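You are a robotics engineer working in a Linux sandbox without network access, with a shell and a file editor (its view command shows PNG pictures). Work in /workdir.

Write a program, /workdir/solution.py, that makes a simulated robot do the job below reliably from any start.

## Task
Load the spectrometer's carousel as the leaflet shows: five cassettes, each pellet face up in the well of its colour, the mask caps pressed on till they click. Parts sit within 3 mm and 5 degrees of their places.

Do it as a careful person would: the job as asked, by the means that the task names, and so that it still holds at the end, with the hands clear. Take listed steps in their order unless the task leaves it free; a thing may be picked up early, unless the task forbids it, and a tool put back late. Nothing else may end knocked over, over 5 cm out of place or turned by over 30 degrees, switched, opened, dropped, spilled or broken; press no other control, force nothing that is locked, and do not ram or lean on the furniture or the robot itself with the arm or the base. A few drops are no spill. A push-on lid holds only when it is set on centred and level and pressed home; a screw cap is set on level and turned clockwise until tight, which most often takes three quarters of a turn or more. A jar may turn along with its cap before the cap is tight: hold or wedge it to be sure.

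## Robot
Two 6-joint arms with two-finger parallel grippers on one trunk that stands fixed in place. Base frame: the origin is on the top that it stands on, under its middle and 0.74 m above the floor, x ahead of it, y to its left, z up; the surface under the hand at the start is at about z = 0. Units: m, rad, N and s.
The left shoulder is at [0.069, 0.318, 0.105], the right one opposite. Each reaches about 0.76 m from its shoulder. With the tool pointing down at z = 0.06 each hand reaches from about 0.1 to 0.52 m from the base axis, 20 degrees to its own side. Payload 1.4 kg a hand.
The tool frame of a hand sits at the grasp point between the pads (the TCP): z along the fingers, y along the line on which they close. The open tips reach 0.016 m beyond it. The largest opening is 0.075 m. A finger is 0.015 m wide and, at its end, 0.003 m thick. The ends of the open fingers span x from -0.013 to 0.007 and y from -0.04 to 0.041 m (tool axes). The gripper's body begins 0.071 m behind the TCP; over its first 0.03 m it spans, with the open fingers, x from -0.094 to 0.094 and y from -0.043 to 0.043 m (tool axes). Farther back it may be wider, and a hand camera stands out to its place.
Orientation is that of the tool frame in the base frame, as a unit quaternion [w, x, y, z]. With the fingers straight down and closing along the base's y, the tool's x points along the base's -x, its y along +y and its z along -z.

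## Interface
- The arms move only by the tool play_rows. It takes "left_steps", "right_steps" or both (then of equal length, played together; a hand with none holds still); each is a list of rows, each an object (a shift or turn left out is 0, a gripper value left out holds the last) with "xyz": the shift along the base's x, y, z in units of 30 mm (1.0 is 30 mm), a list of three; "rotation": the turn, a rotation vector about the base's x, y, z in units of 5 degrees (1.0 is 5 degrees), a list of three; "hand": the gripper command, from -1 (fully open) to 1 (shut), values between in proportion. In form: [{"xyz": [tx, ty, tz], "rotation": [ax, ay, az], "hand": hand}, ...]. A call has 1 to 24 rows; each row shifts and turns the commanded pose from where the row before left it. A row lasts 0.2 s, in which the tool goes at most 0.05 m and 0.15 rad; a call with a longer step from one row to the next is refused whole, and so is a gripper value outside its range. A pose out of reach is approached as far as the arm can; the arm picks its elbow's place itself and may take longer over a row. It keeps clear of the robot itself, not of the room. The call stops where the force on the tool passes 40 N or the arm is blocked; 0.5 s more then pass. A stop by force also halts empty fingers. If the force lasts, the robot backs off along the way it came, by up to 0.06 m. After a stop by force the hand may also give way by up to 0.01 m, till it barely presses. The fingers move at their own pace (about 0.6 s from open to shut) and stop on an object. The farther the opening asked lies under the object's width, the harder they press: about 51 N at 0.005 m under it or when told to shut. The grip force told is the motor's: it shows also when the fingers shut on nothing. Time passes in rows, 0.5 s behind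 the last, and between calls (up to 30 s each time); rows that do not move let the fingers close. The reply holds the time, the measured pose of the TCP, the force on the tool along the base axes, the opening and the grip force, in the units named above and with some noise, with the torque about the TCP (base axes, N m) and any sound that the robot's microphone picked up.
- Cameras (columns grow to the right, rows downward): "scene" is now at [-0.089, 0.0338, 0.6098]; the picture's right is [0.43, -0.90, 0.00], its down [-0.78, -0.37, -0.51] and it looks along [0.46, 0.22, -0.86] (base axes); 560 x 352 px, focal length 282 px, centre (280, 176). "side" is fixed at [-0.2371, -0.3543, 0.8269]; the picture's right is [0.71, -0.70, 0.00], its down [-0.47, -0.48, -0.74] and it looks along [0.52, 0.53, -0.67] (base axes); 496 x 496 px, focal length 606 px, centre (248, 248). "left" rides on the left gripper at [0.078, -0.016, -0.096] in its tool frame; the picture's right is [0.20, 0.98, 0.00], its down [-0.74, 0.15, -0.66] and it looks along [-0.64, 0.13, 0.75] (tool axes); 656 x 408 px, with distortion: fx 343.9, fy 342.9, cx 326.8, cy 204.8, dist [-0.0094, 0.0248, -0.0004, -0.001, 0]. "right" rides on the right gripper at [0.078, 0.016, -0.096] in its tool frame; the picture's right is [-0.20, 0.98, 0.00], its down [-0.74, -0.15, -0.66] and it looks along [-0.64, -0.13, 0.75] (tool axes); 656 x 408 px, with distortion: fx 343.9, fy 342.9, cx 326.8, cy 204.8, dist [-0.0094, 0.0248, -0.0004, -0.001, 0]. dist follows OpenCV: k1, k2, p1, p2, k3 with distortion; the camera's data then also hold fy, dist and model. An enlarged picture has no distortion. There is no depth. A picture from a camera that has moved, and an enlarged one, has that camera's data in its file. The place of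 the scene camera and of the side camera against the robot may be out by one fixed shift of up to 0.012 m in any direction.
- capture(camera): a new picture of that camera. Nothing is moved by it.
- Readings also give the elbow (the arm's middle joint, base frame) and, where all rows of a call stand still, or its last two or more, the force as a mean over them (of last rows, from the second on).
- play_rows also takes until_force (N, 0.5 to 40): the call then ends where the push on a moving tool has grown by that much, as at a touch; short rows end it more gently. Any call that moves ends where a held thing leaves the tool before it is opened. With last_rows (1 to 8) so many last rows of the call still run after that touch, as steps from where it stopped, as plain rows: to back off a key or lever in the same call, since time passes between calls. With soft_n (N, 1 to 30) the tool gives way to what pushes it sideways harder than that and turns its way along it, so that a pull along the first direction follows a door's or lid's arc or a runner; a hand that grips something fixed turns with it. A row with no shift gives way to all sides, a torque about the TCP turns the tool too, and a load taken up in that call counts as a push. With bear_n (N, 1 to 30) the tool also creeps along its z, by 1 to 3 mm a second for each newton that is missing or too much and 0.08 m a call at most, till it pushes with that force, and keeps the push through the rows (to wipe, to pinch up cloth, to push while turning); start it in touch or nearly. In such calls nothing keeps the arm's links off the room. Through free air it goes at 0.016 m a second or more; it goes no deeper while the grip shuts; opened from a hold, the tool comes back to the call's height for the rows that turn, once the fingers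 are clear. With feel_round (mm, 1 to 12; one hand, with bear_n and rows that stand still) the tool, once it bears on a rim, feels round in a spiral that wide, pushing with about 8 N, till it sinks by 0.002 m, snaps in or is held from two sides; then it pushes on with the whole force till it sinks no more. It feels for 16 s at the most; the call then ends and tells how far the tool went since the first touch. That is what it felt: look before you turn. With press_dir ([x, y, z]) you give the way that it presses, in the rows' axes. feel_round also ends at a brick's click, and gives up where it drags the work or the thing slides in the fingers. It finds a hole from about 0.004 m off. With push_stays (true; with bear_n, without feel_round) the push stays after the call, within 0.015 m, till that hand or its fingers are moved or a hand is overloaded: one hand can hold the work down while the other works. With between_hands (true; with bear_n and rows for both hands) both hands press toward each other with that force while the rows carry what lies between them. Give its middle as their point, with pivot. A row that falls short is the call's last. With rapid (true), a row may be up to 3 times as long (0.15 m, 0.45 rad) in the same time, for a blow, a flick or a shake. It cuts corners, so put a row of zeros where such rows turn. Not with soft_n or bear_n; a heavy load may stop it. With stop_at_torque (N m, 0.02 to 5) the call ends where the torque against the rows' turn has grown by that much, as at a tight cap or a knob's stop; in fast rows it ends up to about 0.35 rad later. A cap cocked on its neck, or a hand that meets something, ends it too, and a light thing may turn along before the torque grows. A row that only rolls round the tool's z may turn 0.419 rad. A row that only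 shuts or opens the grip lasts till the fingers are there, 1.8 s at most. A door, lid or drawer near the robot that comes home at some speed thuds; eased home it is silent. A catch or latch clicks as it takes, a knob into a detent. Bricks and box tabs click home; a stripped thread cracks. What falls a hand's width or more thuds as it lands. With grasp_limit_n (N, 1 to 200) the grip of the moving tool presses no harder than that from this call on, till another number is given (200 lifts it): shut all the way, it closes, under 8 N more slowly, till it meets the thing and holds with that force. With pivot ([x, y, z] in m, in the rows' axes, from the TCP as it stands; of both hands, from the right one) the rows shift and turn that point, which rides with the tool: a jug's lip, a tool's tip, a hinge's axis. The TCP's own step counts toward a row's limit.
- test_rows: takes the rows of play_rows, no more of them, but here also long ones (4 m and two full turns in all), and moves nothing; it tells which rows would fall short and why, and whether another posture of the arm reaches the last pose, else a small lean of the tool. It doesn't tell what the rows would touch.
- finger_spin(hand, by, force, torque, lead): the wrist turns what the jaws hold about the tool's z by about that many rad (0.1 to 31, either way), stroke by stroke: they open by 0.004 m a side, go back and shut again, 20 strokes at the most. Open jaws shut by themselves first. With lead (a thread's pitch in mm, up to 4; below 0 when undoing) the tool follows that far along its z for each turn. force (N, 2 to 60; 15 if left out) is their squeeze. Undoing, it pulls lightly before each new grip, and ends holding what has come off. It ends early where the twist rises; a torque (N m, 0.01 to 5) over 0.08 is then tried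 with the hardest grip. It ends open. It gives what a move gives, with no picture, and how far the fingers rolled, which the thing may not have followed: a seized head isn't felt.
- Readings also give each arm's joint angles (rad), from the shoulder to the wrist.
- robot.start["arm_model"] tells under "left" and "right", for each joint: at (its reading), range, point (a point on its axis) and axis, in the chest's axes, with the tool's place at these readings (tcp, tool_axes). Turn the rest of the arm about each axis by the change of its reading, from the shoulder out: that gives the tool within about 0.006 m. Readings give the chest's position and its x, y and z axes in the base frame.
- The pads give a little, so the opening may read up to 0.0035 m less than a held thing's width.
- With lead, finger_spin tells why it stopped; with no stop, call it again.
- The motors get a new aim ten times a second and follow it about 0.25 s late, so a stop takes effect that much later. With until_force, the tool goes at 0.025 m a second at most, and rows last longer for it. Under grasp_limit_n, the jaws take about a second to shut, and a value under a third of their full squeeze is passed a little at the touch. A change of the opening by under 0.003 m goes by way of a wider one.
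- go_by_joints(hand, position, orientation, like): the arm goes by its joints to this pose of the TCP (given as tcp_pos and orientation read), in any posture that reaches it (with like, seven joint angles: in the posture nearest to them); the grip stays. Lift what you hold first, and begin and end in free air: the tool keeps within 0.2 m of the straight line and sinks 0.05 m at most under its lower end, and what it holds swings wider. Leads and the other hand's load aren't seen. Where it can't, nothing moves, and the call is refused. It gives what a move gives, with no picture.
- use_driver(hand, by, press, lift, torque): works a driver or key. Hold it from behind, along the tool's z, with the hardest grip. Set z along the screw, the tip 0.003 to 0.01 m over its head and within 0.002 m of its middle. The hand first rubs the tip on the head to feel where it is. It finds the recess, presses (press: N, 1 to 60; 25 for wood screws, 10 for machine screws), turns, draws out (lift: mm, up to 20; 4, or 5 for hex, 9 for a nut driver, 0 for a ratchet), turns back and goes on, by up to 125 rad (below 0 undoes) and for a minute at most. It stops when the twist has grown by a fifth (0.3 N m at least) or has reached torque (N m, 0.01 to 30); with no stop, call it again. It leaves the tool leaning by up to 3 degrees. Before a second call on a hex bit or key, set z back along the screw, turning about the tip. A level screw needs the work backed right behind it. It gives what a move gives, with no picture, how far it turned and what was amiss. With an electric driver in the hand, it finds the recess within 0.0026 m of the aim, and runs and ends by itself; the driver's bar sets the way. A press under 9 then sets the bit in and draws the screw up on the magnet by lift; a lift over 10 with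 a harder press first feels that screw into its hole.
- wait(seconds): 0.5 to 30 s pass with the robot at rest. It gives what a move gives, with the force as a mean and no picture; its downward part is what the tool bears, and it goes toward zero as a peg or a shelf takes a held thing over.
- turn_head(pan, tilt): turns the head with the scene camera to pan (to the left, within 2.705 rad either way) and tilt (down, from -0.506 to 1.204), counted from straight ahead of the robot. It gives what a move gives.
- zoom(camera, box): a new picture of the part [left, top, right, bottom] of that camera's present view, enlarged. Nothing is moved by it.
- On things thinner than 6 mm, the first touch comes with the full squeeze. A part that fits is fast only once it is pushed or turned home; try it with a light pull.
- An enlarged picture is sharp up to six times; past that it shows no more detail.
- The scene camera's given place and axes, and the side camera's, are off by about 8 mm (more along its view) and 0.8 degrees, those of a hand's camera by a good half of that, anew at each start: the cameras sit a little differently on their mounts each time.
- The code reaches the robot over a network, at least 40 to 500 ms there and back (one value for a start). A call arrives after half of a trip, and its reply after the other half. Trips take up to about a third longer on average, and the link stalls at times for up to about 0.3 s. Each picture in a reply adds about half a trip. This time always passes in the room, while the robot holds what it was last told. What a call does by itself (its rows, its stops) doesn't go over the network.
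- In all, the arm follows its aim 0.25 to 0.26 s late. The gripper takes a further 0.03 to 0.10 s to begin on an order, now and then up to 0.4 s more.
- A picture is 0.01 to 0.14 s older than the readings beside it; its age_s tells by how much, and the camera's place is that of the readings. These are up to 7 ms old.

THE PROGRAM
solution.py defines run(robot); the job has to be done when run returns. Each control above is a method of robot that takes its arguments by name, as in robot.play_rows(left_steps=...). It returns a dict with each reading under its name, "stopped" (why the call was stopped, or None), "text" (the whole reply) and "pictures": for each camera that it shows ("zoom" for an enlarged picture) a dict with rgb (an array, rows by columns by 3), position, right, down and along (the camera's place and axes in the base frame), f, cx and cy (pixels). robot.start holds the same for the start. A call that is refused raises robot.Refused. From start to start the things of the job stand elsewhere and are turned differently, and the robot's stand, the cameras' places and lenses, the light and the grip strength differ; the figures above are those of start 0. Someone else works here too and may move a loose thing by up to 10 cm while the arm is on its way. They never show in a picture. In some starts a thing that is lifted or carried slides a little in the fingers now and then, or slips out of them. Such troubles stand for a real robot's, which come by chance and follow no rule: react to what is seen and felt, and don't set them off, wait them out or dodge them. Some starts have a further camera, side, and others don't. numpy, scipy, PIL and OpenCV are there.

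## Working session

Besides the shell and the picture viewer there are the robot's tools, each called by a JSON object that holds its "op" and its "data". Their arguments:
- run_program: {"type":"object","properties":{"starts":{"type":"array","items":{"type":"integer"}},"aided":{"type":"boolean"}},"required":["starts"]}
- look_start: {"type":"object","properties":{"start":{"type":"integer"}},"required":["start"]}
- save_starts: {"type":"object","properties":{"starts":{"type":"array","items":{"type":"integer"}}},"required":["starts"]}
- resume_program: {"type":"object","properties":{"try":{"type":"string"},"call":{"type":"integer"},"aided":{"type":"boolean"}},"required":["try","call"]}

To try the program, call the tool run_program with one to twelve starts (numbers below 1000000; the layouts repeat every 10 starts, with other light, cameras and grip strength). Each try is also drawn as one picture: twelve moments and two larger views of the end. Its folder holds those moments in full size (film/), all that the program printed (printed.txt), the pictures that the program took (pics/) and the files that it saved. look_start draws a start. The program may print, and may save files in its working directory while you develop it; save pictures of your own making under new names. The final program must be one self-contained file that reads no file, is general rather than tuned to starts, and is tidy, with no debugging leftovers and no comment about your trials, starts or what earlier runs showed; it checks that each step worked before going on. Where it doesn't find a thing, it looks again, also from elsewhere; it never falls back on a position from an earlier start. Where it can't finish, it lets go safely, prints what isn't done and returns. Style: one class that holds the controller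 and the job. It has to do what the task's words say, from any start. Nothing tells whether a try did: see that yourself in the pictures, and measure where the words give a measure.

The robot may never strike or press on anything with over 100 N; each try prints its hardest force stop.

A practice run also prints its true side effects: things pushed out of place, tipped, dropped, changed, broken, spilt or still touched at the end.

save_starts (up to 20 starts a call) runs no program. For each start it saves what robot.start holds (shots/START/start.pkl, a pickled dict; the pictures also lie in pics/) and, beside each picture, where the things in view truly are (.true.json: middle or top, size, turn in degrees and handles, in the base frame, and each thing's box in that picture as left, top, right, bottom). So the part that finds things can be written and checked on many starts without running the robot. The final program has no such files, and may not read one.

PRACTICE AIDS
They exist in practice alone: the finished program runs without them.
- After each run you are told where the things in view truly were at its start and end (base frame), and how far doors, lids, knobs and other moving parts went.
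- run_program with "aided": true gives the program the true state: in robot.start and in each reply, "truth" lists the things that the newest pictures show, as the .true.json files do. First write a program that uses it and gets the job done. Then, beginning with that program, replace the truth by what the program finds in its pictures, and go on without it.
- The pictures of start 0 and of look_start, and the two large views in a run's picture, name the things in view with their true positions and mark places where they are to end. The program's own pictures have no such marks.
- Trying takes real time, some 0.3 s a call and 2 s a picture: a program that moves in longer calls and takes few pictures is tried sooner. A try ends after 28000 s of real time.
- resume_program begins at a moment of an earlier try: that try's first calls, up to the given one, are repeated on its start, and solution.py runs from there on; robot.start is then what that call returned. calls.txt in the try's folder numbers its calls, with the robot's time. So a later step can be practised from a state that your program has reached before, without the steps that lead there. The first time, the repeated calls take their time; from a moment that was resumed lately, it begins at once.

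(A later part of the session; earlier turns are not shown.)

```bash
cd /workdir/dev; cat src/f_plan.py
```

```text
    # ---------------------------------------------------------------- planning

    @staticmethod
    def clearance(centres, radii, cylinders):
        """For each posture, the least distance between its balls and some upright cylinders."""
        cylinders = np.array(cylinders)
        near = (cylinders[:, :2] + cylinders[:, 2:3] > centres[..., :2].min((0, 1)) - 0.1).all(1)
        near &= (cylinders[:, :2] - cylinders[:, 2:3] < centres[..., :2].max((0, 1)) + 0.1).all(1)
        x, y, radius, foot, top = np.float32(cylinders[near]).T
        east, north, high = np.float32(np.moveaxis(centres, -1, 0)[..., None])
        apart = np.maximum(np.hypot(east - x, north - y) - radius, np.maximum(foot - high, high - top))
        return (apart.min(-1, initial=1) - radii - 0.003 * (radii > 0)).min(-1)

    @staticmethod
    def room(arm, joints, opening):
        """For each posture, how far the arm keeps from the robot's own parts, as the robot's guard reckons it."""
        balls = GUARDED + np.outer(np.arange(len(GUARDED)) < 2, (0, opening / 2, 0, 0))
        balls = np.vstack([balls, balls * (1, -1, 1, 1), (0.082, -0.018 * SIDE[arm], -0.117, 0.024)])
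        places, axes = forward(joints)
        places = places + FOOT[arm]
        hand = places[:, -1:] + balls[:, :3] @ np.swapaxes(axes, -1, -2)
        centres = np.hstack([hand, places[:, 4:5], np.linspace(places[:, 2], places[:, 1], 5, axis=1)])
        radii = np.r_[balls[:, 3], 0.042, 0.048, [0.033] * 4]
        gaps = [from_rod(centres, start, end) - radii - radius for start, end, radius in OWN_PARTS]
        return np.hstack([*gaps, from_rod(hand, places[:, :1], places[:, 1:2]) - balls[:, 3] - 0.037]).min(1)

    def gaps(self, arm, joints, opening, cylinders, laden=True):
        """For each posture: the gap to known things, to ground never seen bare, and the lowest height."""
        centres, radii = self.body(arm, joints, opening, laden)
        centres, radii = centres[:, :-2], radii[:-2]
        room = self.room(arm, joints, opening) - self.guard_margin
        known = np.minimum(self.clearance(centres, radii, cylinders), room / 2)
        unknown = (centres[..., 2] / 6 - self.inland[self.cell(centres)] - radii).min(-1)
        return known, unknown, (centres[..., 2] - radii - 0.003 * (radii > 0)).min(-1)

    def risks(self, arm, joints, opening, cylinders):
        """What speaks against each of some postures at a part; infinite where one can't be taken."""
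        costs, valid = np.full(len(joints), np.inf), joints[:, 2] >= self.least_elbow
        if valid.any():
            joints = joints[valid]
            known, unknown, lowest = self.gaps(arm, joints, opening, cylinders, laden=False)
            cost = 5 * np.exp(-known / 0.004) + 40 * np.clip(0.02 - unknown, 0, 0.1)
            cost += np.exp(-np.minimum(joints - LOWER, UPPER - joints) / 0.1).sum(-1)
            cost += 30 * np.maximum(0, 1 - joints[:, 2]) ** 2
            for other, shunned in self.shunned:
                cost += 5 * (other == arm) * np.exp(-(norm(joints - shunned) / 0.3) ** 2)
            costs[valid] = np.where((known > 0.0005) & (lowest > 0.001), cost, np.inf)
        return costs

    @staticmethod
    def hold_at(part, lean, tip=0.0):
        """Where a part's foot and axis lie in the frame of a tool that grips it at a lean.

        The part is tipped from upright by an angle, toward the heading of the tool.
        """
        form, up, axis = KINDS[part.kind], attitude(0, lean).T @ UP, attitude(0, lean + tip).T @ UP
        across = np.interp(lean, (-0.6, 0.35, 1.0), (-0.007, -0.003, 0.002))
        corner = min((x - across) * up[0] for x in (-0.01, 0.005))
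        depth = form.height / 2 - form.hold if abs(np.cos(tip)) > 0.5 else 0.006
        return held_as(part, np.array([across, 0, PAD[2]]) + (depth + corner) * up - form.height / 2 * axis, axis)

    def stance(self, arm, hold, ground, cylinders, tip=0.0, headings=HEADINGS):
        """The best posture and opening for a hand whose part rests over a point at a tip, or None."""
        form, found = KINDS[hold.part.kind], []
        axes = attitude(self.polar(arm, ground)[0] + headings, hold.lean - tip)
        middle = ground + half_height(form, np.cos(tip)) * UP
        joints = self.solve(arm, middle - axes @ (hold.foot + form.height / 2 * hold.axis), axes)
        for margin, extra in ((0.007, 0), (0.0035, 1.5)):
            opening = 2 * (form.radius + margin)
            costs = self.risks(arm, joints, opening, cylinders) + 0.7 * headings ** 2 + extra
            if np.isfinite(costs.min()):
                found.append(Record(arm=arm, hold=hold, opening=opening, cost=costs.min(), stroke=None,
                                    joints=joints[costs.argmin()], axis=axes[costs.argmin()] @ hold.axis))
        return cheapest(found)

    @staticmethod
    def landings(hold):
        """The tips at which a held part can be let go, the best first.

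        Each tells how many quarter turns from upright the part will then come to rest.
        """
        form, found = KINDS[hold.part.kind], []
        brinks = np.pi / 2 + np.array([-1, 1]) * np.arctan2(form.height / 2, form.radius)
        for tip in (0.0, np.pi / 2, -np.pi / 2, np.pi, *wrapped(hold.lean - LEANS)):
            if LEANS[0] - 0.05 < wrapped(hold.lean - tip) < LEANS[-1] + 0.05 and abs(abs(tip) - brinks).min() > 0.24:
                turns = (abs(tip) > brinks).sum()
                fall = abs(abs(tip) - turns * np.pi / 2)
                found.append(Record(tip=tip, turns=turns, fall=fall, cost=12 * turns + 8 * fall))
        return sorted(found, key=lambda landing: landing.cost)

    def grasps(self, arm, part, ground, axis, cylinders, leans=LEANS):
        """The best stance at each lean for gripping a part that rests over a point, with its axis so."""
        ways, found = [(np.arccos(axis[2]), HEADINGS)], []
        if abs(axis[2]) < 0.5:
            headings = np.arctan2(axis[1], axis[0]) - self.polar(arm, ground)[0] + np.array([0, -0.1, 0.1])
            ways = [(np.pi / 2, wrapped(headings)), (-np.pi / 2, wrapped(headings + np.pi))]
        for (tip, headings), lean in product(ways, leans):
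            if grasp := self.stance(arm, self.hold_at(part, lean, tip), ground, cylinders, tip, headings):
                grasp.cost += 3 * (lean - 0.33) ** 2 if axis[2] > 0.5 else self.landings(grasp.hold)[0].cost
                found.append(grasp)
        return found

    def main_arm(self):
        return min(SIDE, key=lambda arm: self.polar(arm, self.carousel())[1])

    def placing(self, hold, well):
        foot = np.r_[self.foot(well)[:2], KINDS[hold.part.kind].seat]
        return self.stance(self.main_arm(), hold, foot, self.obstacles([well, hold.part, *well.stack]))

    def plan(self, part, well=None, spared=()):
        """The cheapest way to take up a part: for a well, for setting it aside, or failing that to drag it."""
        main, cylinders, upright = self.main_arm(), self.around(part, spared), part.axis[2] > 0.5
        placings = [self.placing(self.hold_at(part, lean), well) for lean in LEANS if well and upright]
        placings = {placing.hold.lean: placing.cost for placing in placings if placing}
        detour = 4 + min((cost + 3 * (lean - 0.33) ** 2 for lean, cost in placings.items()), default=0)
        plans = [grasp for arm in SIDE for grasp in self.grasps(arm, part, self.ground(part), part.axis, cylinders)]
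        for grasp in plans:
            lean = grasp.hold.lean
            direct = placings.get(lean, np.inf) + 30 * max(0, lean - 0.55, 0.1 - lean)
            grasp.hold.aside = grasp.arm != main or direct > detour
            grasp.cost += detour + 2 * (grasp.arm != main) if grasp.hold.aside else direct
        if self.ground(part)[2] < 0.005 and all(grasp.cost > (25 if upright else 50) for grasp in plans):
            plans += [self.plan_drag(arm, part, cylinders) for arm in SIDE]
        return cheapest(plans)

    def awkwardness(self, arm, points):
        """How far points lie out of an arm's easy reach, or too near to the robot and the carousel."""
        x, y, radius, foot, top = np.array(self.fixtures()).T[..., None]
        lacking = np.where(top > 0.04, 0.12, 0.03) + radius - np.hypot(points[:, 0] - x, points[:, 1] - y)
        return np.maximum(0, self.polar(arm, points)[1] - 0.58) + (lacking * (foot < 0.2)).max(0).clip(0)

    def plan_drag(self, arm, part, cylinders):
        """A stroke with the shut fingers on a part's top that draws it to a better place, or None.

        It holds best where the fingers reach past the far rim and bear on it with their sloping side.
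        """
        form, (*middle, girth, _, height) = KINDS[part.kind], self.cylinder(part)
        top, plans = np.array([*middle, height]), []
        bearing, reach = self.polar(arm, top)
        length = 0.04 if reach < 0.58 else np.clip(reach - 0.6, 0.02, 0.04)
        ways = -turn(2, bearing + np.radians(np.arange(0, 360, 20)))[..., 0]
        gains = (self.awkwardness(arm, top[None]) - self.awkwardness(arm, top + length * ways)) / length
        x, y, radius, foot, _ = np.array(cylinders).T[..., None]
        headings = np.arange(-0.6, 0.61, 0.1) if reach > 0.58 else np.arange(-3, 3.1, 0.25)
        leans = np.arange(0.95, 1.41, 0.05) if reach > 0.58 else np.arange(0.3, 1.3, 0.15)
        axes = np.array([attitude(bearing + heading, lean, roll)
                         for heading, lean, roll in product(headings, leans, (-np.pi / 2, np.pi / 2))])
        for way, gain in zip(ways[gains > 0.6], gains[gains > 0.6]):
            lane = top + np.linspace(0.3, 1, 4)[:, None] * length * way
            if ((np.hypot(lane[:, 0] - x, lane[:, 1] - y) < radius + girth + 0.002) & (foot < 0.03)).any():
                continue
            wedged = (abs(np.arccos(-axes[:, 2, 2]) - 1.05) < 0.11) & (unit(axes[:, :2, 2]) @ way[:2] < -0.93)
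            strokes = [(behind, form.drag, axes) for behind in (0.01, 0.005, 0.0, -0.005, -0.01)]
            if wedged.any() and abs(part.axis[2]) > 0.5:
                strokes.append((form.edges[0, 0, 0] + 0.007, 3.0, axes[wedged]))
            for behind, force, tools in strokes:
                tips = top - behind * way + np.outer((0, length), way)
                ends = [self.solve(arm, tip - tools @ PAD, tools) for tip in tips]
                costs = sum(self.risks(arm, joints, 0, cylinders) for joints in ends) / 2
                costs += 28 - 3 * gain - 300 * behind + 4 * (1 + tools[:, 2, 2]) + 25 * (part.axis[2] < 0.5)
                if np.isfinite(costs.min()):
                    plans.append(Record(arm=arm, hold=Record(part=part), opening=0, cost=costs.min(),
                                        joints=ends[0][costs.argmin()], stroke=length * way, force=force))
        return cheapest(plans)

    def plan_clearing(self, part, depth=2):
        """A plan for a neighbour that keeps the hand from a part, or None."""
        others = [thing for kind in ORDER for thing in self.loose(kind) if thing is not part]
        others = sorted(others, key=lambda thing: norm(self.foot(thing) - self.foot(part)))[:6]
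        others = [thing for thing in others if norm(self.foot(thing) - self.foot(part)) < 0.2]
        if not self.plan(part, spared=others):
            return None
        blockers = [thing for thing in others if self.plan(part, spared=[thing])] or others
        plan = cheapest(self.plan(thing) for thing in blockers)
        if not plan and depth > 1:
            plan = cheapest(self.plan_clearing(thing, depth - 1) for thing in blockers[:3])
        return plan

    def free_spots(self, arm):
        """Places on the table with room round them, each with what speaks against it, the best first."""
        room = CELL * cv2.distanceTransform(np.uint8(self.bare & ~self.taken()), cv2.DIST_L2, 5)
        costs = 40 * np.maximum(0, 0.075 - room) + 1.5 * norm(GROUND - self.pose(arm)[0])
        costs += 10 * np.maximum(0, abs(self.polar(self.main_arm(), GROUND)[1] - 0.38) - 0.12)
        costs += norm(GROUND - self.carousel())
        costs[(room < KINDS[self.held[arm].part.kind].radius + 0.008) | (self.polar(arm, GROUND)[1] > 0.7)] = np.inf
        spots = []
        while len(spots) < 60 and np.isfinite(costs.min()):
            spots.append((GROUND.reshape(-1, 3)[costs.argmin()], costs.min()))
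            costs[norm(GROUND - spots[-1][0]) < 0.04] = np.inf
        return spots

    def plan_landing(self, arm, landing, spot, cost):
        """A stance that lets the held part go at a spot where the main arm takes it easily, or None."""
        hold, cylinders = self.held[arm], self.obstacles()
        headings = np.radians([-100, -80, 80, 100]) if landing.turns == 1 else HEADINGS
        stance = any_plan(self.stance(arm, hold, spot + drop * UP, cylinders, landing.tip, headings)
                          for drop in (0, 0.006)[:1 + (landing.tip != 0)])
        if not stance:
            return None
        stance.axis = (UP, unit(stance.axis * (1, 1, 0)), -UP)[landing.turns]
        leans = LEANS if landing.turns else (0.2, 0.4)
        again = cheapest(self.grasps(self.main_arm(), hold.part, spot, stance.axis, cylinders, leans))
        if again:
            stance.cost, stance.spot, stance.fall = stance.cost + again.cost + cost, spot, landing.fall
        return again and stance

    def plan_aside(self, arm):
        """A stance that sets the held part on free table, as nearly upright as the hand can, or None."""
        spots = self.free_spots(arm)
        return any_plan(cheapest(islice(filter(None, (self.plan_landing(arm, landing, *spot) for spot in spots)), 8))
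                        for landing in self.landings(self.held[arm]))

    def way_out(self, arm, joints, opening):
        """A posture beside a cramped one, from which the arm folds most freely."""
        place, axes = self.pose(arm, joints)
        shifts = [far * way + up * UP for far, way, up in
                  product((0.05, 0.1), turn(2, np.arange(8) * np.pi / 4)[..., 0], (0.0, 0.04))]
        postures = self.solve(arm, place + shifts, np.tile(axes, (len(shifts), 1, 1)))

        def gap(posture):
            path = np.vstack([np.linspace(joints, posture, 6)[2:], np.linspace(posture, folded(posture), 12)])
            return min(0.01, self.gaps(arm, path, opening, self.obstacles())[0].min())

        return max([joints, *postures[np.isfinite(postures).all(-1)]], key=gap)

    def routes(self, arm, goal, opening):
        """Paths of postures to a goal that keep clear of the things, by way of higher or more folded ones."""
        cylinders, ends = self.obstacles(), [self.joints(arm), goal]
        for cramped in (False, True):
            start, end = (self.way_out(arm, joints, opening) if cramped else joints for joints in ends)
            options = [[], [np.r_[end[0], start[1:]]], [np.r_[start[0], end[1:]]]]
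            pairs = [[self.raised(arm, joints, height)[0] for joints in (start, end)] for height in (0.02, 0.04, 0.08)]
            pairs += [[folded(joints, share) for joints in (start, end)] for share in (0.3, 0.6, 1.0)]
            options += [option for pair in pairs for option in (pair[:1], pair[1:], pair)]
            plans = []
            for option in options:
                path = self.eased([ends[0], start, *option, end, goal])
                fine = np.vstack([*ends, path, (path[1:] + path[:-1]) / 2])
                known, unknown, lowest = self.gaps(arm, fine, opening, cylinders)
                if known.min() > min(0.003, *(known[:2] - 0.001)) and (abs(fine.clip(LOWER, UPPER) - fine) < 0.04).all():
                    cost = 0.1 * len(path) + 10 * np.exp(-known / 0.006).mean() + 10 * np.exp(-known.min() / 0.006)
                    cost += 200 * np.clip(0.02 - unknown, 0, 0.1).mean() + 100 * np.clip(0.02 - unknown, 0, 0.1).max()
                    plans.append(Record(path=path, cost=cost + 300 * max(0, CRUISE - 0.008 - lowest.min())))
            yield from (plan.path for plan in sorted(plans, key=lambda plan: plan.cost)[:3])

    def make_room(self, arm, postures):
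        """Folds the other arm and swings it to where it keeps clear of some postures of this one."""
        other = next(other for other in SIDE if other != arm)
        centres, radii = self.body(arm, np.array(postures))
        now = self.joints(other)

        def gap(joints):
            balls, sizes = self.body(other, joints)
            return (norm(centres[:, radii > 0, None] - balls[::3]) - radii[radii > 0, None] - sizes[::3]).min()

        if abs(now - FOLDED)[1:].max() > 0.1 or gap(now) < 0.05:
            swings = SIDE[other] * np.arange(-0.4, 2.3, 0.2)
            swing = max(swings, key=lambda swing: min(gap(FOLDED + swing * SWING), 0.09) - 0.005 * abs(swing - now[0]))
            self.travel(other, FOLDED + swing * SWING, alone=True)

    def travel(self, arm, goal, opening=None, onward=(), alone=False):
        """Takes an arm to a posture through free air, if it can also go onward from there; a held part stays held."""
        if opening is not None and not self.held[arm] and abs(opening - self.reading[arm + "_opening"]) > 0.002:
            self.grip(arm, opening)
        if abs(goal - self.joints(arm)).max() < 0.01:
            return None
        trouble = f"the {arm} arm has no free way"
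        for path in self.routes(arm, goal, self.reading[arm + "_opening"]):
            if not alone:
                self.make_room(arm, [*path, *onward])
            if not (trouble := self.hindrance(arm, [*path, *onward])):
                return self.follow(arm, path)
        raise RuntimeError(trouble)
```

```bash
cd /workdir/dev; cat src/g_skill.py src/h_job.py src/z_run.py
```

```text
    # ---------------------------------------------------------------- handling the parts

    def lookouts(self, stance, thing, floor):
        """Postures above a stance from which the hand's camera sees a thing, the best first."""
        arm, cylinders = stance.arm, self.obstacles()
        above = self.ascent(arm, stance.joints, floor)[-1]
        place, axes = self.pose(arm, above)
        aside = unit(np.cross(UP, axes[:, 2] - axes[:, 0]))
        shifts = np.array([ahead * np.cross(aside, UP) + side * aside + up * UP for up in (0, 0.04)
                           for ahead in (0, -0.03, 0.03, -0.06, 0.06) for side in (0, -0.035, 0.035)])
        postures = self.solve(arm, place + shifts, np.tile(axes, (len(shifts), 1, 1)))
        opening = self.reading[arm + "_opening"] if self.held[arm] else stance.opening
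        costs = self.risks(arm, postures, opening, cylinders) + 25 * norm(shifts)
        others = [self.cylinder(other) for other in self.things if other is not thing]
        for k in np.flatnonzero(np.isfinite(costs)):
            view = self.preview(arm, postures[k])
            self.cover_fingers(view, opening)
            points, _, _, shown = self.outline(view, thing.kind, self.foot(thing), thing.axis)
            shown &= ~self.shadowed(view, points, self.screens(view) + others)
            costs[k] += 20 * max(0, 0.7 - shown.mean()) ** 2 + 2 * (1 - shown.mean()) - 3 * unit(view.eye - self.top(thing))[2]
            if self.gaps(arm, np.linspace(postures[k], above, 4), opening, cylinders)[0].min() < 0.003:
                costs[k] = np.inf
        found = []
        while len(found) < 3 and np.isfinite(costs.min()):
            found.append(postures[costs.argmin()])
            costs[norm(shifts - shifts[costs.argmin()]) < 0.045] = np.inf
        return found or [above]

    def hover(self, stance, thing, floor=CRUISE, discover=()):
        """Goes above a stance and looks for a thing, from up to three sides; returns the last view."""
        arm, expected = stance.arm, self.foot(thing)
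        for lookout in self.lookouts(stance, thing, floor):
            self.travel(arm, lookout, stance.opening, [stance.joints])
            self.check_hold(arm)
            view = self.look(arm, discover, focus=expected)
            if thing in view.seen or thing not in self.things:
                break
        return view

    def lower(self, arm, goal, height):
        """Goes over a posture, then straight down to a height above it."""
        start = max(height, self.pose(arm)[0][2] - self.pose(arm, goal)[0][2])
        heights = height + (start - height) * np.linspace(1, 0, 4 + int((start - height) / 0.008)) ** 1.5
        path = self.uncramped(arm, self.raised(arm, goal, heights[::-1]))[::-1]
        self.follow(arm, [*self.eased([self.joints(arm), path[0]]), *path[1:]])

    def reconsider(self, view, part):
        """Tries the other ways in which a part could rest, if it has fallen or fits poorly."""
        fit, screens, ground = part.fit, part.fit.screens, self.ground(part)
        if fit.quality < 0.85:
            axes, within = LYING if abs(part.axis[2]) > 0.5 else [UP], 0.02 * view.focal[0] / norm(fit.top - view.eye)
            for other in self.search(view, part.kind, axes, ground, within=within, screens=screens, most=3):
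                other = self.refit(view, other, screens)
                if other and other.quality > max(fit.quality, part.fit.quality + 0.12):
                    fit, part.fallen = other, True
        fit = part.fallen and self.refit(view, fit, screens) or fit
        axis = resting(fit.axis)
        if axis @ part.axis < 0.5:
            ground[:2] = (fit.foot + fit.top)[:2] / 2
            self.set_down(part, self.foot_over(part.kind, ground, axis), 0.004, axis)
        part.fallen &= abs(axis[2]) < 0.5

    def sight(self, plan):
        """Hovers over the part of a plan and finds it afresh; returns how far its place was off."""
        part = plan.hold.part
        expected, axis = self.ground(part), part.axis
        view = self.hover(plan, part, max(CRUISE, self.cylinder(part)[4] + 0.019), ORDER)
        if part not in view.seen:
            self.lose(part)
            self.discover(view, part.kind)
            raise RuntimeError(f"a {part.kind} isn't where it was")
        self.reconsider(view, part)
        if part.axis @ axis < 0.99:
            raise RuntimeError(f"a {part.kind} lies otherwise than it seemed")
        return self.ground(part) - expected

    def pick(self, grasp):
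        arm, hold, part = grasp.arm, grasp.hold, grasp.hold.part
        self.sight(grasp)
        form, ground, axes = KINDS[part.kind], self.ground(part), self.pose(arm, grasp.joints)[1]
        middle, point = self.foot(part) + form.height / 2 * part.axis, hold.foot + form.height / 2 * hold.axis
        goal, cylinders = self.solve(arm, middle - axes @ point, axes), self.around(part)
        if self.risks(arm, goal[None], grasp.opening, cylinders)[0] > grasp.cost + 3:
            raise RuntimeError(f"a {part.kind} needs another grasp")
        height = self.headroom(arm, goal, self.cylinder(part)[4] + 0.004)
        self.lower(arm, goal, height)
        place, axes = self.pose(arm, self.raised(arm, goal, height)[0])
        self.settle(arm, point, place + axes @ point, 0.2 * (grasp.opening - 2 * form.radius))
        self.lower(arm, goal, 0)
        self.settle(arm, point, middle, (0.0016, 0.0016, 0.001))
        place, axes = self.pose(arm)
        if abs(place + axes @ point - middle)[2] > 0.003 + 0.001 * part.failures:
            raise RuntimeError(f"the hand doesn't come to rest at a {part.kind}")
        if abs(self.grip(arm, 0) + 0.0013 - 2 * form.radius) > 0.003:
            self.grip(arm, grasp.opening)
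            self.set_down(part, self.foot(part), 0.01, part.axis)
            raise RuntimeError(f"the fingers missed a {part.kind}")
        place, axes = self.pose(arm)
        axis = unit(part.axis @ axes * (1, 0, 1))
        self.held[arm] = held_as(part, (middle - place) @ axes * (1, 0, 1) - form.height / 2 * axis, axis, hold.aside)
        self.forget(part)
        away = sum((unit(ground - (x, y, ground[2])) for x, y, radius, low, top in cylinders
                    if np.hypot(*(ground[:2] - (x, y))) < radius + form.radius + 0.003
                    and low < 0.03 and top > ground[2] + 0.005), np.zeros(3))
        beside = self.solve(arm, place + 0.005 * unit(away) + 0.0005 * UP, axes)
        if away.any() and np.isfinite(beside).all():
            self.follow(arm, np.linspace(self.joints(arm), beside, 3)[1:])
        self.rise(arm, max(CRUISE, ground[2] + 0.04))
        self.check_hold(arm)

    def check_hold(self, arm):
        if self.held[arm] and self.reading[arm + "_opening"] < 0.008:
            raise RuntimeError(f"a {self.held[arm].part.kind} slipped out of the fingers")

    def drag(self, plan):
        arm, part = plan.arm, plan.hold.part
        shift = self.sight(plan)
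        place, axes = self.pose(arm, plan.joints)
        path = self.solve(arm, place + shift + np.linspace(0, 1, 9)[:, None] * plan.stroke, np.tile(axes, (9, 1, 1)))
        if not np.isfinite(path).all():
            raise RuntimeError(f"a {part.kind} needs another stroke")
        self.lower(arm, path[0], 0.01)
        place, axes = self.pose(arm, self.raised(arm, path[0], 0.01)[0])
        self.settle(arm, PAD, place + axes @ PAD, 0.002)
        self.set_down(part, self.foot(part) + 0.7 * plan.stroke, 0.012, part.axis)
        self.tumbled.add(part.kind)
        self.follow(arm, [*self.raised(arm, path[0], [0.006, 0.003]), *path], push=-plan.force * UP)
        self.rise(arm)

    def measure_hold(self, view):
        """Finds in a picture how the part lies in the fingers."""
        arm = view.camera
        hold, (place, axes) = self.held[arm], self.pose(arm)
        form, (foot, axis) = KINDS[hold.part.kind], self.held_pose(arm)
        fit = self.fit(view, hold.part.kind, foot, axis, lean=0.06)
        if not fit or fit.quality < 0.5:
            raise RuntimeError(f"the {hold.part.kind} in the fingers isn't recognised")
        miss = fit.top - foot - form.height * axis
        slid = norm(np.cross(miss, unit(fit.top - view.eye))) > 0.0022
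        top = fit.top - fit.spread @ np.linalg.solve(np.eye(3) * (0.004 if slid else 0.0008) ** 2 + fit.spread, miss)
        axis = unit(fit.axis @ axes * (1, 0, 1))
        self.held[arm] = held_as(hold.part, (top - place) @ axes - form.height * axis, axis)

    def release(self, stance, foot, spread, floor=CRUISE, axis=UP):
        """Opens the fingers round a part that comes to rest at a place and lifts the hand off it."""
        arm, part = stance.arm, stance.hold.part
        self.send(arm, [self.joints(arm)])
        self.grip(arm, stance.opening)
        self.held[arm] = None
        self.set_down(part, foot, spread, axis)
        self.rise(arm, floor)

    def set_aside(self, arm):
        stance = self.plan_aside(arm)
        if not stance:
            raise RuntimeError("there is no free place on the table")
        self.shunned.append((arm, stance.joints))
        self.travel(arm, self.ascent(arm, stance.joints)[-1], onward=[stance.joints])
        self.check_hold(arm)
        self.look(arm, ORDER, focus=stance.spot)
        if self.gaps(arm, stance.joints[None], stance.opening, self.obstacles())[0] < 0.0005:
            raise RuntimeError("a place on the table is no longer free")
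        self.lower(arm, stance.joints, 0.002)
        self.follow(arm, [stance.joints], push=-0.5 * UP)
        self.check_hold(arm)
        part = stance.hold.part
        ground = np.r_[self.cylinder(part, self.held_pose(arm))[:2], 0]
        self.release(stance, self.foot_over(part.kind, ground, stance.axis), 0.004 + 0.015 * stance.fall, axis=stance.axis)
        self.shunned.pop()
        self.look(arm)

    def insert(self, arm, well):
        part = self.held[arm].part
        form, stance = KINDS[part.kind], self.placing(self.held[arm], well)
        below = (well.stack or [well])[-1]
        floor = max(self.top(below)[2] + 0.024, CRUISE)
        view = self.hover(stance, below, floor)
        self.measure_hold(view)
        if below not in view.seen and part.failures < 2:
            raise RuntimeError(f"the {below.kind} of the {well.colour} well isn't seen")
        hold = self.held[arm]
        stance = self.placing(hold, well)
        if not stance:
            raise RuntimeError(f"the {part.kind} lies awkwardly in the fingers")
        seat = np.r_[self.foot(below if part.kind != "cap" else well.stack[0])[:2], form.seat]
        aim = seat + (0, 0.0015, -0.0015)[part.failures % 3] * unit((view.eye - seat) * (1, 1, 0)) * part.jammed
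        axes = self.pose(arm, stance.joints)[1]
        goal = self.solve(arm, aim - axes @ hold.foot, axes)
        self.snapped = False
        for entry in form.entries:
            self.enter(arm, goal, aim, entry - form.seat)
        self.seat(arm, goal, aim)
        if part.kind == "cap" and not self.snapped:
            self.follow(arm, self.raised(arm, goal, [0.0, 0.003, 0.006]))
            self.seat(arm, goal, aim)
        part.well = well
        well.stack.append(part)
        floor = max(floor, form.seat + form.height + 0.012)
        self.release(stance, seat, 0.004, floor)
        self.check_seat(stance, well, floor)

    def enter(self, arm, goal, seat, height):
        """Aims the held part at a guide whose mouth is at a height above its seat, and starts it in."""
        point, reach = self.held[arm].foot, self.polar(arm, seat)[1] - 0.02
        mouth = self.raised(arm, goal, height - 0.001)[0]
        self.lower(arm, mouth - 0.005 / reach * SHOULDER, 0)
        ahead = self.settle(arm, point, seat + (height - 0.001) * UP, 0.0005, ahead=0.005 / reach)
        ahead += min(0.004, height - 0.001) / reach
        self.follow(arm, self.joints(arm) + np.linspace(0.25, 1, 4)[:, None] * ahead * SHOULDER)

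    def seat(self, arm, goal, seat):
        """Lowers the held part onto its seat; a cap is pressed until it clicks."""
        kind, height = self.held[arm].part.kind, self.held_pose(arm)[0][2] - seat[2]
        if height > 0.003:
            self.follow(arm, self.raised(arm, goal, np.linspace(height, 0, 2 + int(height / 0.004))[1:]))
        for force in (4, 10, 16, 24) if kind == "cap" else (1,):
            self.follow(arm, [self.joints(arm)], push=-force * UP)
            if self.snapped and force > 4:
                break
        self.check_hold(arm)
        slack = max(0.0035, 0.4 * (KINDS[kind].entries[-1] - seat[2]))
        if self.held_pose(arm)[0][2] > seat[2] + slack and not self.snapped:
            self.held[arm].part.jammed = True
            raise RuntimeError(f"the {kind} didn't go in")

    def check_seat(self, stance, well, floor):
        """Looks whether the part that was put in last sits centred and level; if not, it is loose again."""
        part = well.stack[-1]
        seat = self.foot(well.stack[1] if part.kind == "pellet" else well)
        view = self.look(stance.arm)
        if part not in view.seen:
            view = self.hover(stance, part, floor)
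        if part in view.seen:
            fit = self.fit(view, part.kind, part.fit.foot, part.fit.axis, view.screens, lean=0.2) or part.fit
            if norm((self.foot(part) - seat)[:2]) < 0.0028 and norm(fit.axis[:2]) < (0.06 if part.kind == "pellet" else 0.15):
                return
        part.well = None
        well.stack.pop()
        raise RuntimeError(f"the {part.kind} in the {well.colour} well doesn't sit right")

    # ---------------------------------------------------------------- the job

    def missing(self):
        """The kinds of which fewer than five are known."""
        known = [thing.kind for thing in self.things] + [hold.part.kind for hold in self.held.values() if hold]
        return [kind for kind in ("cap", "support", "body", "pellet", "well") if known.count(kind) < 5]

    def park(self, swing):
        for arm in sorted(SIDE, key=lambda arm: -norm((self.joints(arm) - FOLDED)[1:])):
            self.travel(arm, FOLDED + SWING * SIDE[arm] * swing, alone=True)

    def survey(self):
        """Folds both arms aside, another way each time, and looks over the whole table with the scene camera."""
        self.surveys += 1
        self.park((1.7, 1.1, 0.1)[self.surveys % 3])
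        size = np.array(self.robot.start["pictures"]["scene"]["rgb"].shape[1::-1])
        half = size / 2 * min(1, self.robot.start["pictures"]["scene"]["f"] / 620)
        middle = np.r_[size / 2 - half, size / 2 + half]
        low = np.r_[size[0] / 2 - 1.3 * half[0], size[1] - 2.6 * half[1], size[0] / 2 + 1.3 * half[0], size[1]]
        tiles = [(pan, 1.17, middle) for pan in (0.55, -0.55)] + [(pan, 0.76, middle) for pan in (-1.2, -0.6, 0, 0.6, 1.2)]
        tiles += [(1.6, 1.17, middle), (1.4, 1.2, low), (-1.4, 1.2, low), (-1.6, 1.17, middle)]
        for pan, tilt, box in tiles:
            self.reading = self.robot.turn_head(pan=pan, tilt=tilt)
            self.look("scene", ("cap", "support", "body", "pellet", "well"),
                      [int(edge) for edge in np.clip(box, 0, np.tile(size, 2))])
        if self.loose("well"):
            self.reading = self.robot.turn_head(pan=float(np.arctan2(*self.carousel()[1::-1])), tilt=0.95)

    def viewpoints(self, arm, bearings, reaches, headings):
        """The postures above the table, at all these combinations, that are clear of everything."""
        bearing, reach, heading = (grid.ravel() for grid in np.meshgrid(bearings, reaches, headings, indexing="ij"))
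        places = self.base(arm) + reach[:, None] * turn(2, bearing)[..., 0] + 0.135 * UP
        joints = self.solve(arm, places, attitude(bearing + heading, np.interp(reach, (0.3, 0.5), (0.05, 0.3))))
        joints = joints[np.isfinite(joints).all(-1)]
        if len(joints):
            known, unknown, _ = self.gaps(arm, joints, WIDEST, self.obstacles())
            joints = joints[(known > 0.015) & (unknown > 0.015)]
        return joints

    def calibrate(self, arm):
        """Shows a hand's camera the known things from several postures, which tells the arm's errors."""
        if arm in self.calibrated:
            return
        bearing, reach = self.polar(arm, self.carousel())
        reaches, views = min(reach, 0.44) * np.array([1, 0.85, 0.7, 0.55]), []
        postures = [FOLDED + SWING * bearing]
        for swing, heading in ((0, 0), (-0.25, 0.9), (0.25, -0.9)):
            postures += list(self.viewpoints(arm, bearing + swing, reaches, heading)[:1])
        for posture in postures:
            self.travel(arm, posture, WIDEST)
            views.append(self.look(arm, self.missing()))
        self.find_fingertips(views)
        self.calibrated.append(arm)

    def explore(self):
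        """Looks with a hand's camera at the part of the table where most is still in doubt."""
        self.searches += 1
        if self.searches % 6 == 0:
            self.tumbled.update(kind for kind in ORDER if kind in self.missing() and self.searches > 6)
            return self.survey()
        table = np.zeros(self.bare.shape, np.uint8)
        cv2.fillConvexPoly(table, cv2.convexHull(cv2.findNonZero(np.uint8(self.bare))), 1)
        doubt = self.doubt * table * (self.in_reach(GROUND) & ~self.taken())
        cells = np.argsort(-doubt, axis=None)[:1500]
        points, doubt, plans = GROUND.reshape(-1, 3)[cells] + 0.01 * UP, doubt.ravel()[cells], []
        for arm in SIDE:
            screens = [cylinder for cylinder in self.obstacles() if cylinder[4] > 0.015]
            for joints in self.viewpoints(arm, np.arange(-2.4, 2.5, 0.3), (0.17, 0.3, 0.45), (0, -0.9, 0.9, -1.6, 1.6)):
                view = self.preview(arm, joints)
                pixels, depth = self.project(view, points)
                shown = (depth > 0.05) & (norm(points - view.eye) < 0.45) & self.open_at(view, pixels, 30)
                shown &= (pixels[:, 1] < 0.45 * view.size[1]) | (abs(pixels[:, 0] / view.size[0] - 0.5) > 0.35)
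                gain = doubt[shown][~self.shadowed(view, points[shown], screens)].sum()
                gain *= (1 if arm in self.calibrated else 0.3) / (4 + norm(joints - self.joints(arm)))
                shunned = any(other == arm and norm(joints - posture) < 0.1 for other, posture in self.shunned)
                plans.append(Record(arm=arm, joints=joints, cost=-gain * (not shunned)))
        plan = cheapest(plans)
        self.shunned.append((plan.arm, plan.joints))
        self.calibrate(plan.arm)
        self.travel(plan.arm, plan.joints, WIDEST)
        self.look(plan.arm, self.missing())

    def next_wells(self):
        """The kind of part that is due, and the wells that lack it, the far ones first."""
        wells = sorted(self.loose("well"), key=lambda well: -self.polar(self.main_arm(), self.foot(well))[1])
        stage = min(len(well.stack) for well in wells)
        return (ORDER[stage], [well for well in wells if len(well.stack) == stage]) if stage < len(ORDER) else (None, [])

    def fetch(self, kind, wells):
        """Takes up a part that is due, or makes one easier to take."""
        main = self.main_arm()
        parts = sorted(self.loose(kind), key=lambda part: part.failures + self.polar(main, self.foot(part))[1])
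        parts = [part for part in parts if self.ground(part)[2] > 0.005] or parts
        pairs = [(part, well) for well in wells for part in parts if part.colour in ("plain", well.colour)]
        if not pairs:
            return self.explore()
        for self.least_elbow, self.guard_margin in ((STEADY_ELBOW, self.guard_margin), (LOWER[2], 0.0)):
            plan = any_plan(self.plan(part, well) for part, well in pairs[:5])
            if plan := plan or any_plan(self.plan_clearing(part) for part, _ in pairs[:5]):
                break
        else:
            for part in [part for other in ORDER for part in self.loose(other) if part.score < 2 or other == kind]:
                self.lose(part)
            raise RuntimeError(f"no hand can get at a {kind}")
        if plan.arm not in self.calibrated:
            return self.calibrate(plan.arm)
        try:
            (self.pick if plan.stroke is None else self.drag)(plan)
        except RuntimeError:
            self.shunned.append((plan.arm, plan.joints))
            plan.hold.part.failures += 1
            self.guard_margin += 0.003
            raise
        self.guard_margin = 0.0

    def deliver(self, arm, kind, wells):
        """Puts the held part in its well, or on the table where it has to be gripped anew."""
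        hold = self.held[arm]
        wells = [well for well in wells if hold.part.kind == kind and hold.part.colour in ("plain", well.colour)]
        well = not hold.aside and next((well for well in wells if self.placing(hold, well)), None)
        if not well:
            return self.set_aside(arm)
        try:
            self.insert(arm, well)
        except RuntimeError:
            hold.part.failures += 1
            if self.held[arm]:
                self.held[arm].aside = hold.part.failures % 3 == 0
            raise

    def recover(self):
        """Lifts both hands clear after a mishap and notes what has left the fingers."""
        for arm in SIDE:
            if self.held[arm] and self.reading[arm + "_opening"] < 0.008:
                self.suspect(self.pose(arm)[0])
                self.tumbled.add(self.held[arm].part.kind)
                self.held[arm] = None
            self.rise(arm, 0.09 if self.on_carousel(self.pose(arm)[0]) else CRUISE)

    def drop_stray_wells(self):
        """Drops from the map what was taken for a well but doesn't lie on a circle with the others."""
        wells = self.loose("well")
        feet = np.array([self.foot(well) for well in wells]).reshape(-1, 3)
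        chords = 2 * PITCH_RADIUS * np.sin(np.radians([36, 72]))
        partners = (abs(norm(feet[:, None] - feet)[..., None] - chords) < 0.015).any(-1).sum(-1)
        for well, count in zip(wells, partners):
            if count < partners.max() - 1 and not well.stack:
                self.lose(well)

    def advance(self):
        """Does the next thing that the job needs."""
        arm = next((arm for arm in SIDE if self.held[arm]), None)
        self.drop_stray_wells()
        if not self.loose("well"):
            self.survey()
        elif self.main_arm() not in self.calibrated:
            self.calibrate(self.main_arm())
        elif "well" in self.missing() or (self.missing() and self.searches < self.search_until and not arm):
            self.explore()
        elif arm:
            self.deliver(arm, *self.next_wells())
        else:
            self.fetch(*self.next_wells())

    def loaded(self):
        return sum(len(well.stack) for well in self.loose("well"))

    def attempt(self, action, *arguments):
        """Runs an action; after a mishap it lifts the hands clear. Tells whether it went through."""
        try:
            action(*arguments)
            return True
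        except (RuntimeError, self.robot.Refused) as error:
            print(f"Mishap: {error}")
            if action != self.recover:
                self.attempt(self.recover)
            return False

    def begin(self):
        self.view_of("scene", self.robot.start["pictures"]["scene"])
        for arm in SIDE:
            self.take_up(arm)
        for arm in SIDE:
            self.follow(arm, self.eased([self.joints(arm), FOLDED + SWING * self.joints(arm)[0]]))

    def finish(self):
        """Sets down what is still held, takes the hands away and tells what is left undone."""
        for arm in SIDE:
            for _ in range(3):
                if self.held[arm]:
                    self.attempt(self.set_aside, arm)
        self.attempt(self.park, 1.1)
        stacks = {well.colour: well.stack for well in self.loose("well")}
        for colour in TONES:
            lacking = ORDER[len(stacks.get(colour, ())):]
            if lacking:
                print(f"Not done: the {colour} well lacks its {', '.join(lacking)}.")

    def load(self):
        self.attempt(self.begin)
        best = idle = 0
        while best < len(TONES) * len(ORDER) and idle < PATIENCE:
            self.attempt(self.advance)
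            best, idle = (self.loaded(), 0) if self.loaded() > best else (best, idle + 1)
        self.finish()


def run(robot):
    CarouselLoader(robot).load()
```

```bash
cd /workdir/dev; cat t_dbg.py; cat rec.sh f.sh fin.py dr.py; ls /workdir; ls /workdir/dev
```

```text
import pickle,time,traceback,zlib
np.set_printoptions(precision=1,suppress=True,linewidth=200)
class Spy:
    def __init__(s,robot,L): s.r=robot; s.L=L; s.start=robot.start; s.Refused=robot.Refused; s.n=0; s.calls=[]; s.truth=robot.start.get('truth') or []
    def __getattr__(s,name):
        f=getattr(s.r,name)
        def g(**k):
            s.n+=1; r=f(**k)
            if r.get('truth') and name!='test_rows': s.truth=r['truth']
            if 'pictures' in r and r['pictures']: s.pic=r['pictures']
            if 'heard' in r['text']: s.L.say('   ~ %s %s'%(name,[l for l in r['text'].split('\n') if 'heard' in l]))
            if name=='play_rows' and (r['stopped'] or 'heard' in r['text'] and 'snap' not in r['text']): s.L.say('   !! %s | %s'%(r['stopped'],[l for l in r['text'].split('\n') if 'heard' in l]),True)
            if name=='play_rows': s.calls.append((s.n,s.L.tag,len(list(k.values())[0]),{a:b for a,b in r.items() if a not in('pictures','text','truth')}))
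            return r
        return g
class Debug(CarouselLoader):
    def __init__(s,robot):
        s.tag=''; s.t0=time.time(); s.out=open('trace.txt','w'); s.logf=open('log.pkl','wb'); s.views=0; s.depth=0
        pickle.dump(robot.start,s.logf); super().__init__(Spy(robot,s))
    def say(s,t,loud=False):
        t='[%d v%d] %s'%(s.robot.n,s.views,t); s.out.write(t+'\n'); s.out.flush()
        if loud: print(t[:170])
    def snap(s):
        d={k:v for k,v in s.__dict__.items() if k not in('robot','out','logf','last_view','reading')}
        for k in('doubt','inland','votes'): d[k]=np.float16(d[k])
        d['last_view']={k:v and Record(joints=getattr(v,'joints',None)) for k,v in s.last_view.items()}
        d['reading']={k:v for k,v in s.reading.items() if k not in('pictures','truth','arm_model')}
        return zlib.compress(pickle.dumps(d),1)
    def picture(s,camera,box=None):
        st=s.snap(); v=super().picture(camera,box); pic=dict(s.robot.pic['zoom' if box else camera]); pic['png']=cv2.imencode('.png',pic.pop('rgb'))[1]
        pickle.dump(dict(cam=camera,tag=s.tag,pic=pic,state=st,truth=s.robot.truth,call=s.robot.n),s.logf); s.logf.flush(); s.views+=1
        if s.views%50==0: s.logf=open('log%d.pkl'%(s.views//50),'wb')
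        return v
    def name(s,t): return '%s%s%s'%('' if t.colour=='plain' else t.colour+' ',t.kind,s.foot(t)[:2]*1e3)+('~%s'%t.axis if t.axis[2]<.5 else '')
    def look(s,camera,discover=(),box=None,focus=None):
        before=list(s.things); v=super().look(camera,discover,box,focus)
        s.say('  look %s seen %d new %s lost %s missing %s'%(camera,len(v.seen),[s.name(t) for t in s.things if t not in before] if camera!='scene' else '',[s.name(t) for t in before if t not in s.things],s.missing()))
        return v
    def near(s,p,kind):
        T=[t for t in s.robot.truth if kind in t['name'].replace('pellet support','support')]
        if not T: return ''
        t=min(T,key=lambda t:norm(np.array(t['centre'])-p)); return 'truth%s tilt %s'%(np.array(t['centre'])*1e3,t['tilt']) if norm(np.array(t['centre'])-p)<.05 else ''
    def desc(s,p):
        pl,ax=s.pose(p.arm,p.joints); return '%s %s cost %.1f lean %.2f open %.0f q %s'%(p.arm,s.name(p.hold.part),p.cost,np.arccos(-ax[2,2]),p.opening*1e3,np.degrees(p.joints).round())
    def pick(s,p):
        s.tag='pick'; s.say('PICK %s%s'%(s.desc(p),(' ASIDE' if p.hold.aside else '')+(' axis %s'%p.hold.part.axis if p.hold.part.axis[2]<.5 else ''))); super().pick(p); h=s.held[p.arm]
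        s.say('  held w %.1f foot err %s'%(s.reading[p.arm+'_opening']*1e3,(h.foot-p.hold.foot)*1e3))
    def drag(s,p):
        s.tag='drag'; s.say('DRAG %s F%.0f stroke %s %s'%(s.desc(p),p.force,p.stroke*1e3,s.near(s.top(p.hold.part),p.hold.part.kind))); super().drag(p); s.say('  dragged '+s.near(s.top(p.hold.part),p.hold.part.kind))
    def sight(s,p):
        d=super().sight(p); s.say('  sight %s q %.2f %s'%(d*1e3,p.hold.part.fit.quality,s.near(s.top(p.hold.part),p.hold.part.kind))); return d
    def settle(s,arm,point,target,tol,ahead=0.0):
        def err(a): pl,ax=s.pose(arm,s.joints(arm)+a*SHOULDER); return (pl+ax@point-target)*1e3
        n=s.robot.n; e=err(ahead); a=super().settle(arm,point,target,tol,ahead); s.say('  settle %s -> %s in %d'%(e,err(a),s.robot.n-n)); return a
    def measure_hold(s,view):
        h=s.held[view.camera]; f,a=h.foot.copy(),h.axis.copy(); super().measure_hold(view); h=s.held[view.camera]; p,ax=s.held_pose(view.camera)
        s.say('  hold dfoot %s daxis %s at %s %s'%((h.foot-f)*1e3,np.degrees(h.axis-a),(p+ax*KINDS[h.part.kind].height/2)*1e3,s.near(p,h.part.kind)))
    def insert(s,arm,well):
        s.tag='insert'; s.say('INSERT %s %s'%(s.held[arm].part.kind,s.name(well))); super().insert(arm,well)
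    def enter(s,arm,goal,seat,height):
        super().enter(arm,goal,seat,height); s.say('  entered %s (mouth %.0f)'%((s.held_pose(arm)[0]-seat)*1e3,height*1e3))
    def seat(s,arm,goal,seat):
        if s.held[arm].part.kind=='cap': s.say('  before press: snapped %s body %s'%(s.snapped,s.near(seat,'body')))
        try: super().seat(arm,goal,seat)
        finally: s.say('  seated %s snap %s F %s %s'%((s.held_pose(arm)[0]-seat)*1e3,s.snapped,s.reading[arm+'_ft_force'],s.near(seat+UP*.01,s.held[arm].part.kind)))
    def check_seat(s,stance,well,floor):
        part=well.stack[-1]
        try: super().check_seat(stance,well,floor)
        finally: s.say('  check off %s lean %s q %.2f %s'%((s.foot(part)-s.foot(well))[:2]*1e3,np.degrees(part.fit.axis[:2]),part.fit.quality,s.near(s.top(part),part.kind)))
    def set_aside(s,arm): s.tag='aside'; s.say('ASIDE'); super().set_aside(arm)
    def plan_aside(s,arm):
        t=time.time(); p=super().plan_aside(arm); s.say('  spot %s'%(p and '%s axis %s fall %.2f lean %.2f'%(p.spot*1e3,p.axis,p.fall,np.arccos(-s.pose(arm,p.joints)[1][2,2])))+' %.1fs'%(time.time()-t)); return p
    def explore(s): s.tag='explore'; s.say('EXPLORE %s'%s.missing()); super().explore()
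    def calibrate(s,arm):
        if arm in s.calibrated: return
        s.tag='cal'; s.say('CALIBRATE '+arm); super().calibrate(arm); e=s.state[BLOCK[arm]]; s.say('  base %s off %s mount %s'%(e[SHIFT]*1e3,np.degrees(e[OFFSET]),e[MOUNT_SHIFT]*1e3))
    def recover(s): s.say('RECOVER '+traceback.format_exc().strip().split('\n')[-1][:200]); super().recover()
    def lookouts(s,st,thing,floor):
        t=time.time(); r=super().lookouts(st,thing,floor); p=s.pose(st.arm,st.joints)[0]; s.say('  lookouts %s %.1fs'%([(s.pose(st.arm,j)[0]-p)*1e3 for j in r],time.time()-t)); return r
import builtins
def print(*a):
    if not str(a[0]).startswith('Mishap'): builtins.print(*a)
def run(robot):
    L=Debug(robot)
    try: L.load()
    except Exception: L.say(traceback.format_exc()); print(traceback.format_exc()[-600:])
    L.say('END stacks %s real %.0f sim %.0f'%([len(w.stack) for w in L.loose('well')],time.time()-L.t0,L.reading['clock']),True)
    pickle.dump(L.robot.calls,open('calls.pkl','wb')); pickle.dump(L.snap(),open('end.pkl','wb'))
#!/bin/sh
# rec.sh run: mishaps of each start, runs of equal ones merged
cd /workdir/runs; for d in $1_*; do echo "== $d $(grep -c DRAG $d/trace.txt) drags $(grep -c '] ASIDE' $d/trace.txt) asides $(grep -c EXPLORE $d/trace.txt) explores $(tail -1 $d/trace.txt | cut -c1-70)"; grep -E 'RECOVER|!!|Error' $d/trace.txt | sed 's/RECOVER RuntimeError: //' | awk '{k=$0; sub(/^\[[^]]*\] */,"",k); k=substr(k,1,'${2:-130}'); if(k!=p){if(p!="")print "  " f, p, (n>1?"x" n:""); p=k; n=0; f=$1 $2} n++} END{if(p!="")print "  " f,p,(n>1?"x" n:"")}' | head -${3:-9}; done
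#!/bin/sh
# f.sh run_start first last [width]: trace lines of these calls
awk -v a=$2 -v b=$3 '{n=substr($1,2)+0; if(n>=a&&n<=b)print}' /workdir/runs/$1/trace.txt | grep -v -E "lookouts|look (left|right) seen [0-9]+ new \[\] lost \[\]" | cut -c1-${4:-150}
"""fin.py run: last truth of each start (aided)"""
from ld import *
for d in sorted(glob.glob('/workdir/runs/%s_*'%sys.argv[1])):
    start,E=logs(os.path.basename(d)); last={}
    out=[]
    for e in E[-12:]:
        if len(e['truth'])>=len(out): out=e['truth']
    z={}
    for t in out: z.setdefault(t['name'].split()[-1],[]).append(round(t['centre'][2]*1e3))
    print(os.path.basename(d),z)
import re,sys,glob,numpy as np,collections
R=collections.defaultdict(list)
for f in sorted(sum((glob.glob('/workdir/runs/%s_*/trace.txt'%r) for r in sys.argv[1:]),[])):
    cur=None
    for l in open(f):
        num=lambda s:np.array(re.findall(r'-?\d+\.?\d*',s),float)
        m=re.search(r'DRAG (\w+) (?:\w+ )?(\w+)\[.*cost (\S+) lean (\S+).*stroke (\[.*?\])',l)
        if m: cur=[m[2]+('W' if ' F3 ' in l else ''),m[4],num(m[5]),None,f.split('/')[-2][-2:],m[3]]
        elif cur and ' sight' in l and 'truth' in l: cur[3]=num(l.split('truth')[1])
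        elif cur and 'dragged' in l:
            if 'truth' in l and cur[3] is not None:
                t=num(l.split('truth')[1]); n=np.linalg.norm(cur[2]); R[cur[0],cur[1]].append('%s:%.0f/%.0f%s'%(cur[4],(t[:3]-cur[3][:3])@cur[2]/n,n,'T%d'%t[3] if t[3]>3 else ''))
            cur=None
        elif cur and 'RECOVER' in l: R[cur[0],cur[1]].append(cur[4]+':X'); cur=None
for k in sorted(R): print(k,' '.join(R[k]))
dev
m.png
pics
runs
s.png
shots
solution.py
start0
ba.py
ba1.py
ba2.py
ba3.py
base0.py
base1.py
build.sh
calls.py
crop.py
dr.py
dv.py
dv2.py
e1.py
e2.py
e3.py
e4.py
e5.py
e6.py
ed1.py
ed2.py
ed3.py
f.sh
f1.py
f2.py
fin.py
hs.py
kin.py
km.py
lay.py
ld.py
mkres.py
mp.py
ms.py
o1.py
o10.py
o2.py
o3.py
o4.py
o5.py
o6.py
o7.py
o8.py
o9.py
plot.py
pv.py
r1.py
r2.py
rec.sh
sh.py
sl.py
src
src_v1
src_v2
src_v3
src_v4
sub.py
t1.py
t_collect.py
t_dbg.py
t_e1.py
t_e2.py
t_e3.py
t_h1.py
t_h2.py
t_h3.py
t_p.py
t_scan.py
t_state.py
t_x.py
tb.py
tb2.py
tc.py
tf.py
tl.py
tm.py
to.py
tp.py
tq.py
tq2.py
tv.py
ud.py
x1.py
x2.py
x3.py
x4.py
```

```bash
cd /workdir/dev; cat sub.py; grep -n -B6 -A8 "support.*doesn't sit\|support didn't" ../runs/032_start51/trace.txt | cut -c1-170 | head -60
```

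```text
def sub(f,a,b,n=1):
    f='/workdir/dev/src/'+f; s=open(f).read(); assert a in s,(f,a); open(f,'w').write(s.replace(a,b,n))
303-[509 v70]   lookouts [array([-0.,  0., 52.]), array([ 24.3, -39.2,  52. ]), array([ -5.4, -34.6,  92. ])] 0.8s
304-[512 v71]   look left seen 7 new [] lost [] missing []
305-[512 v71]   hold dfoot [0.7 0.1 0.1] daxis [ 0. -0. -0.] at [385.1 242.7  98.5] truth[379. 249.  99.] tilt 1
306-[518 v71]   settle [-1.2  0.7 -3.4] -> [-3.1  2.  -0.4] in 5
307-[519 v71]   entered [-2.5  1.5 27.2] (mouth 28)
308-[521 v71]   seated [ 9.4 -2.6 14.9] snap False F [0.2, 1.4, 2.7] truth[388. 250.  62.] tilt 15
309:[521 v71] RECOVER RuntimeError: the support didn't go in
310-[522 v71] INSERT support red well[390.3 244.4]
311-[522 v71]   lookouts [array([-0.,  0., 52.]), array([ 24.3, -39.2,  52. ]), array([ -5.4, -34.6,  92. ])] 0.3s
312-[525 v72]   look left seen 8 new [] lost [] missing []
313-[525 v72] RECOVER RuntimeError: the support in the fingers isn't recognised
314-[526 v72] ASIDE
315-[526 v72]   spot [350. 350.   0.] axis [0. 0. 1.] fall 0.00 lean 0.30 0.5s
316-[529 v73]   look left seen 5 new [] lost [] missing []
317-[535 v74]   look left seen 6 new [] lost [] missing []
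```

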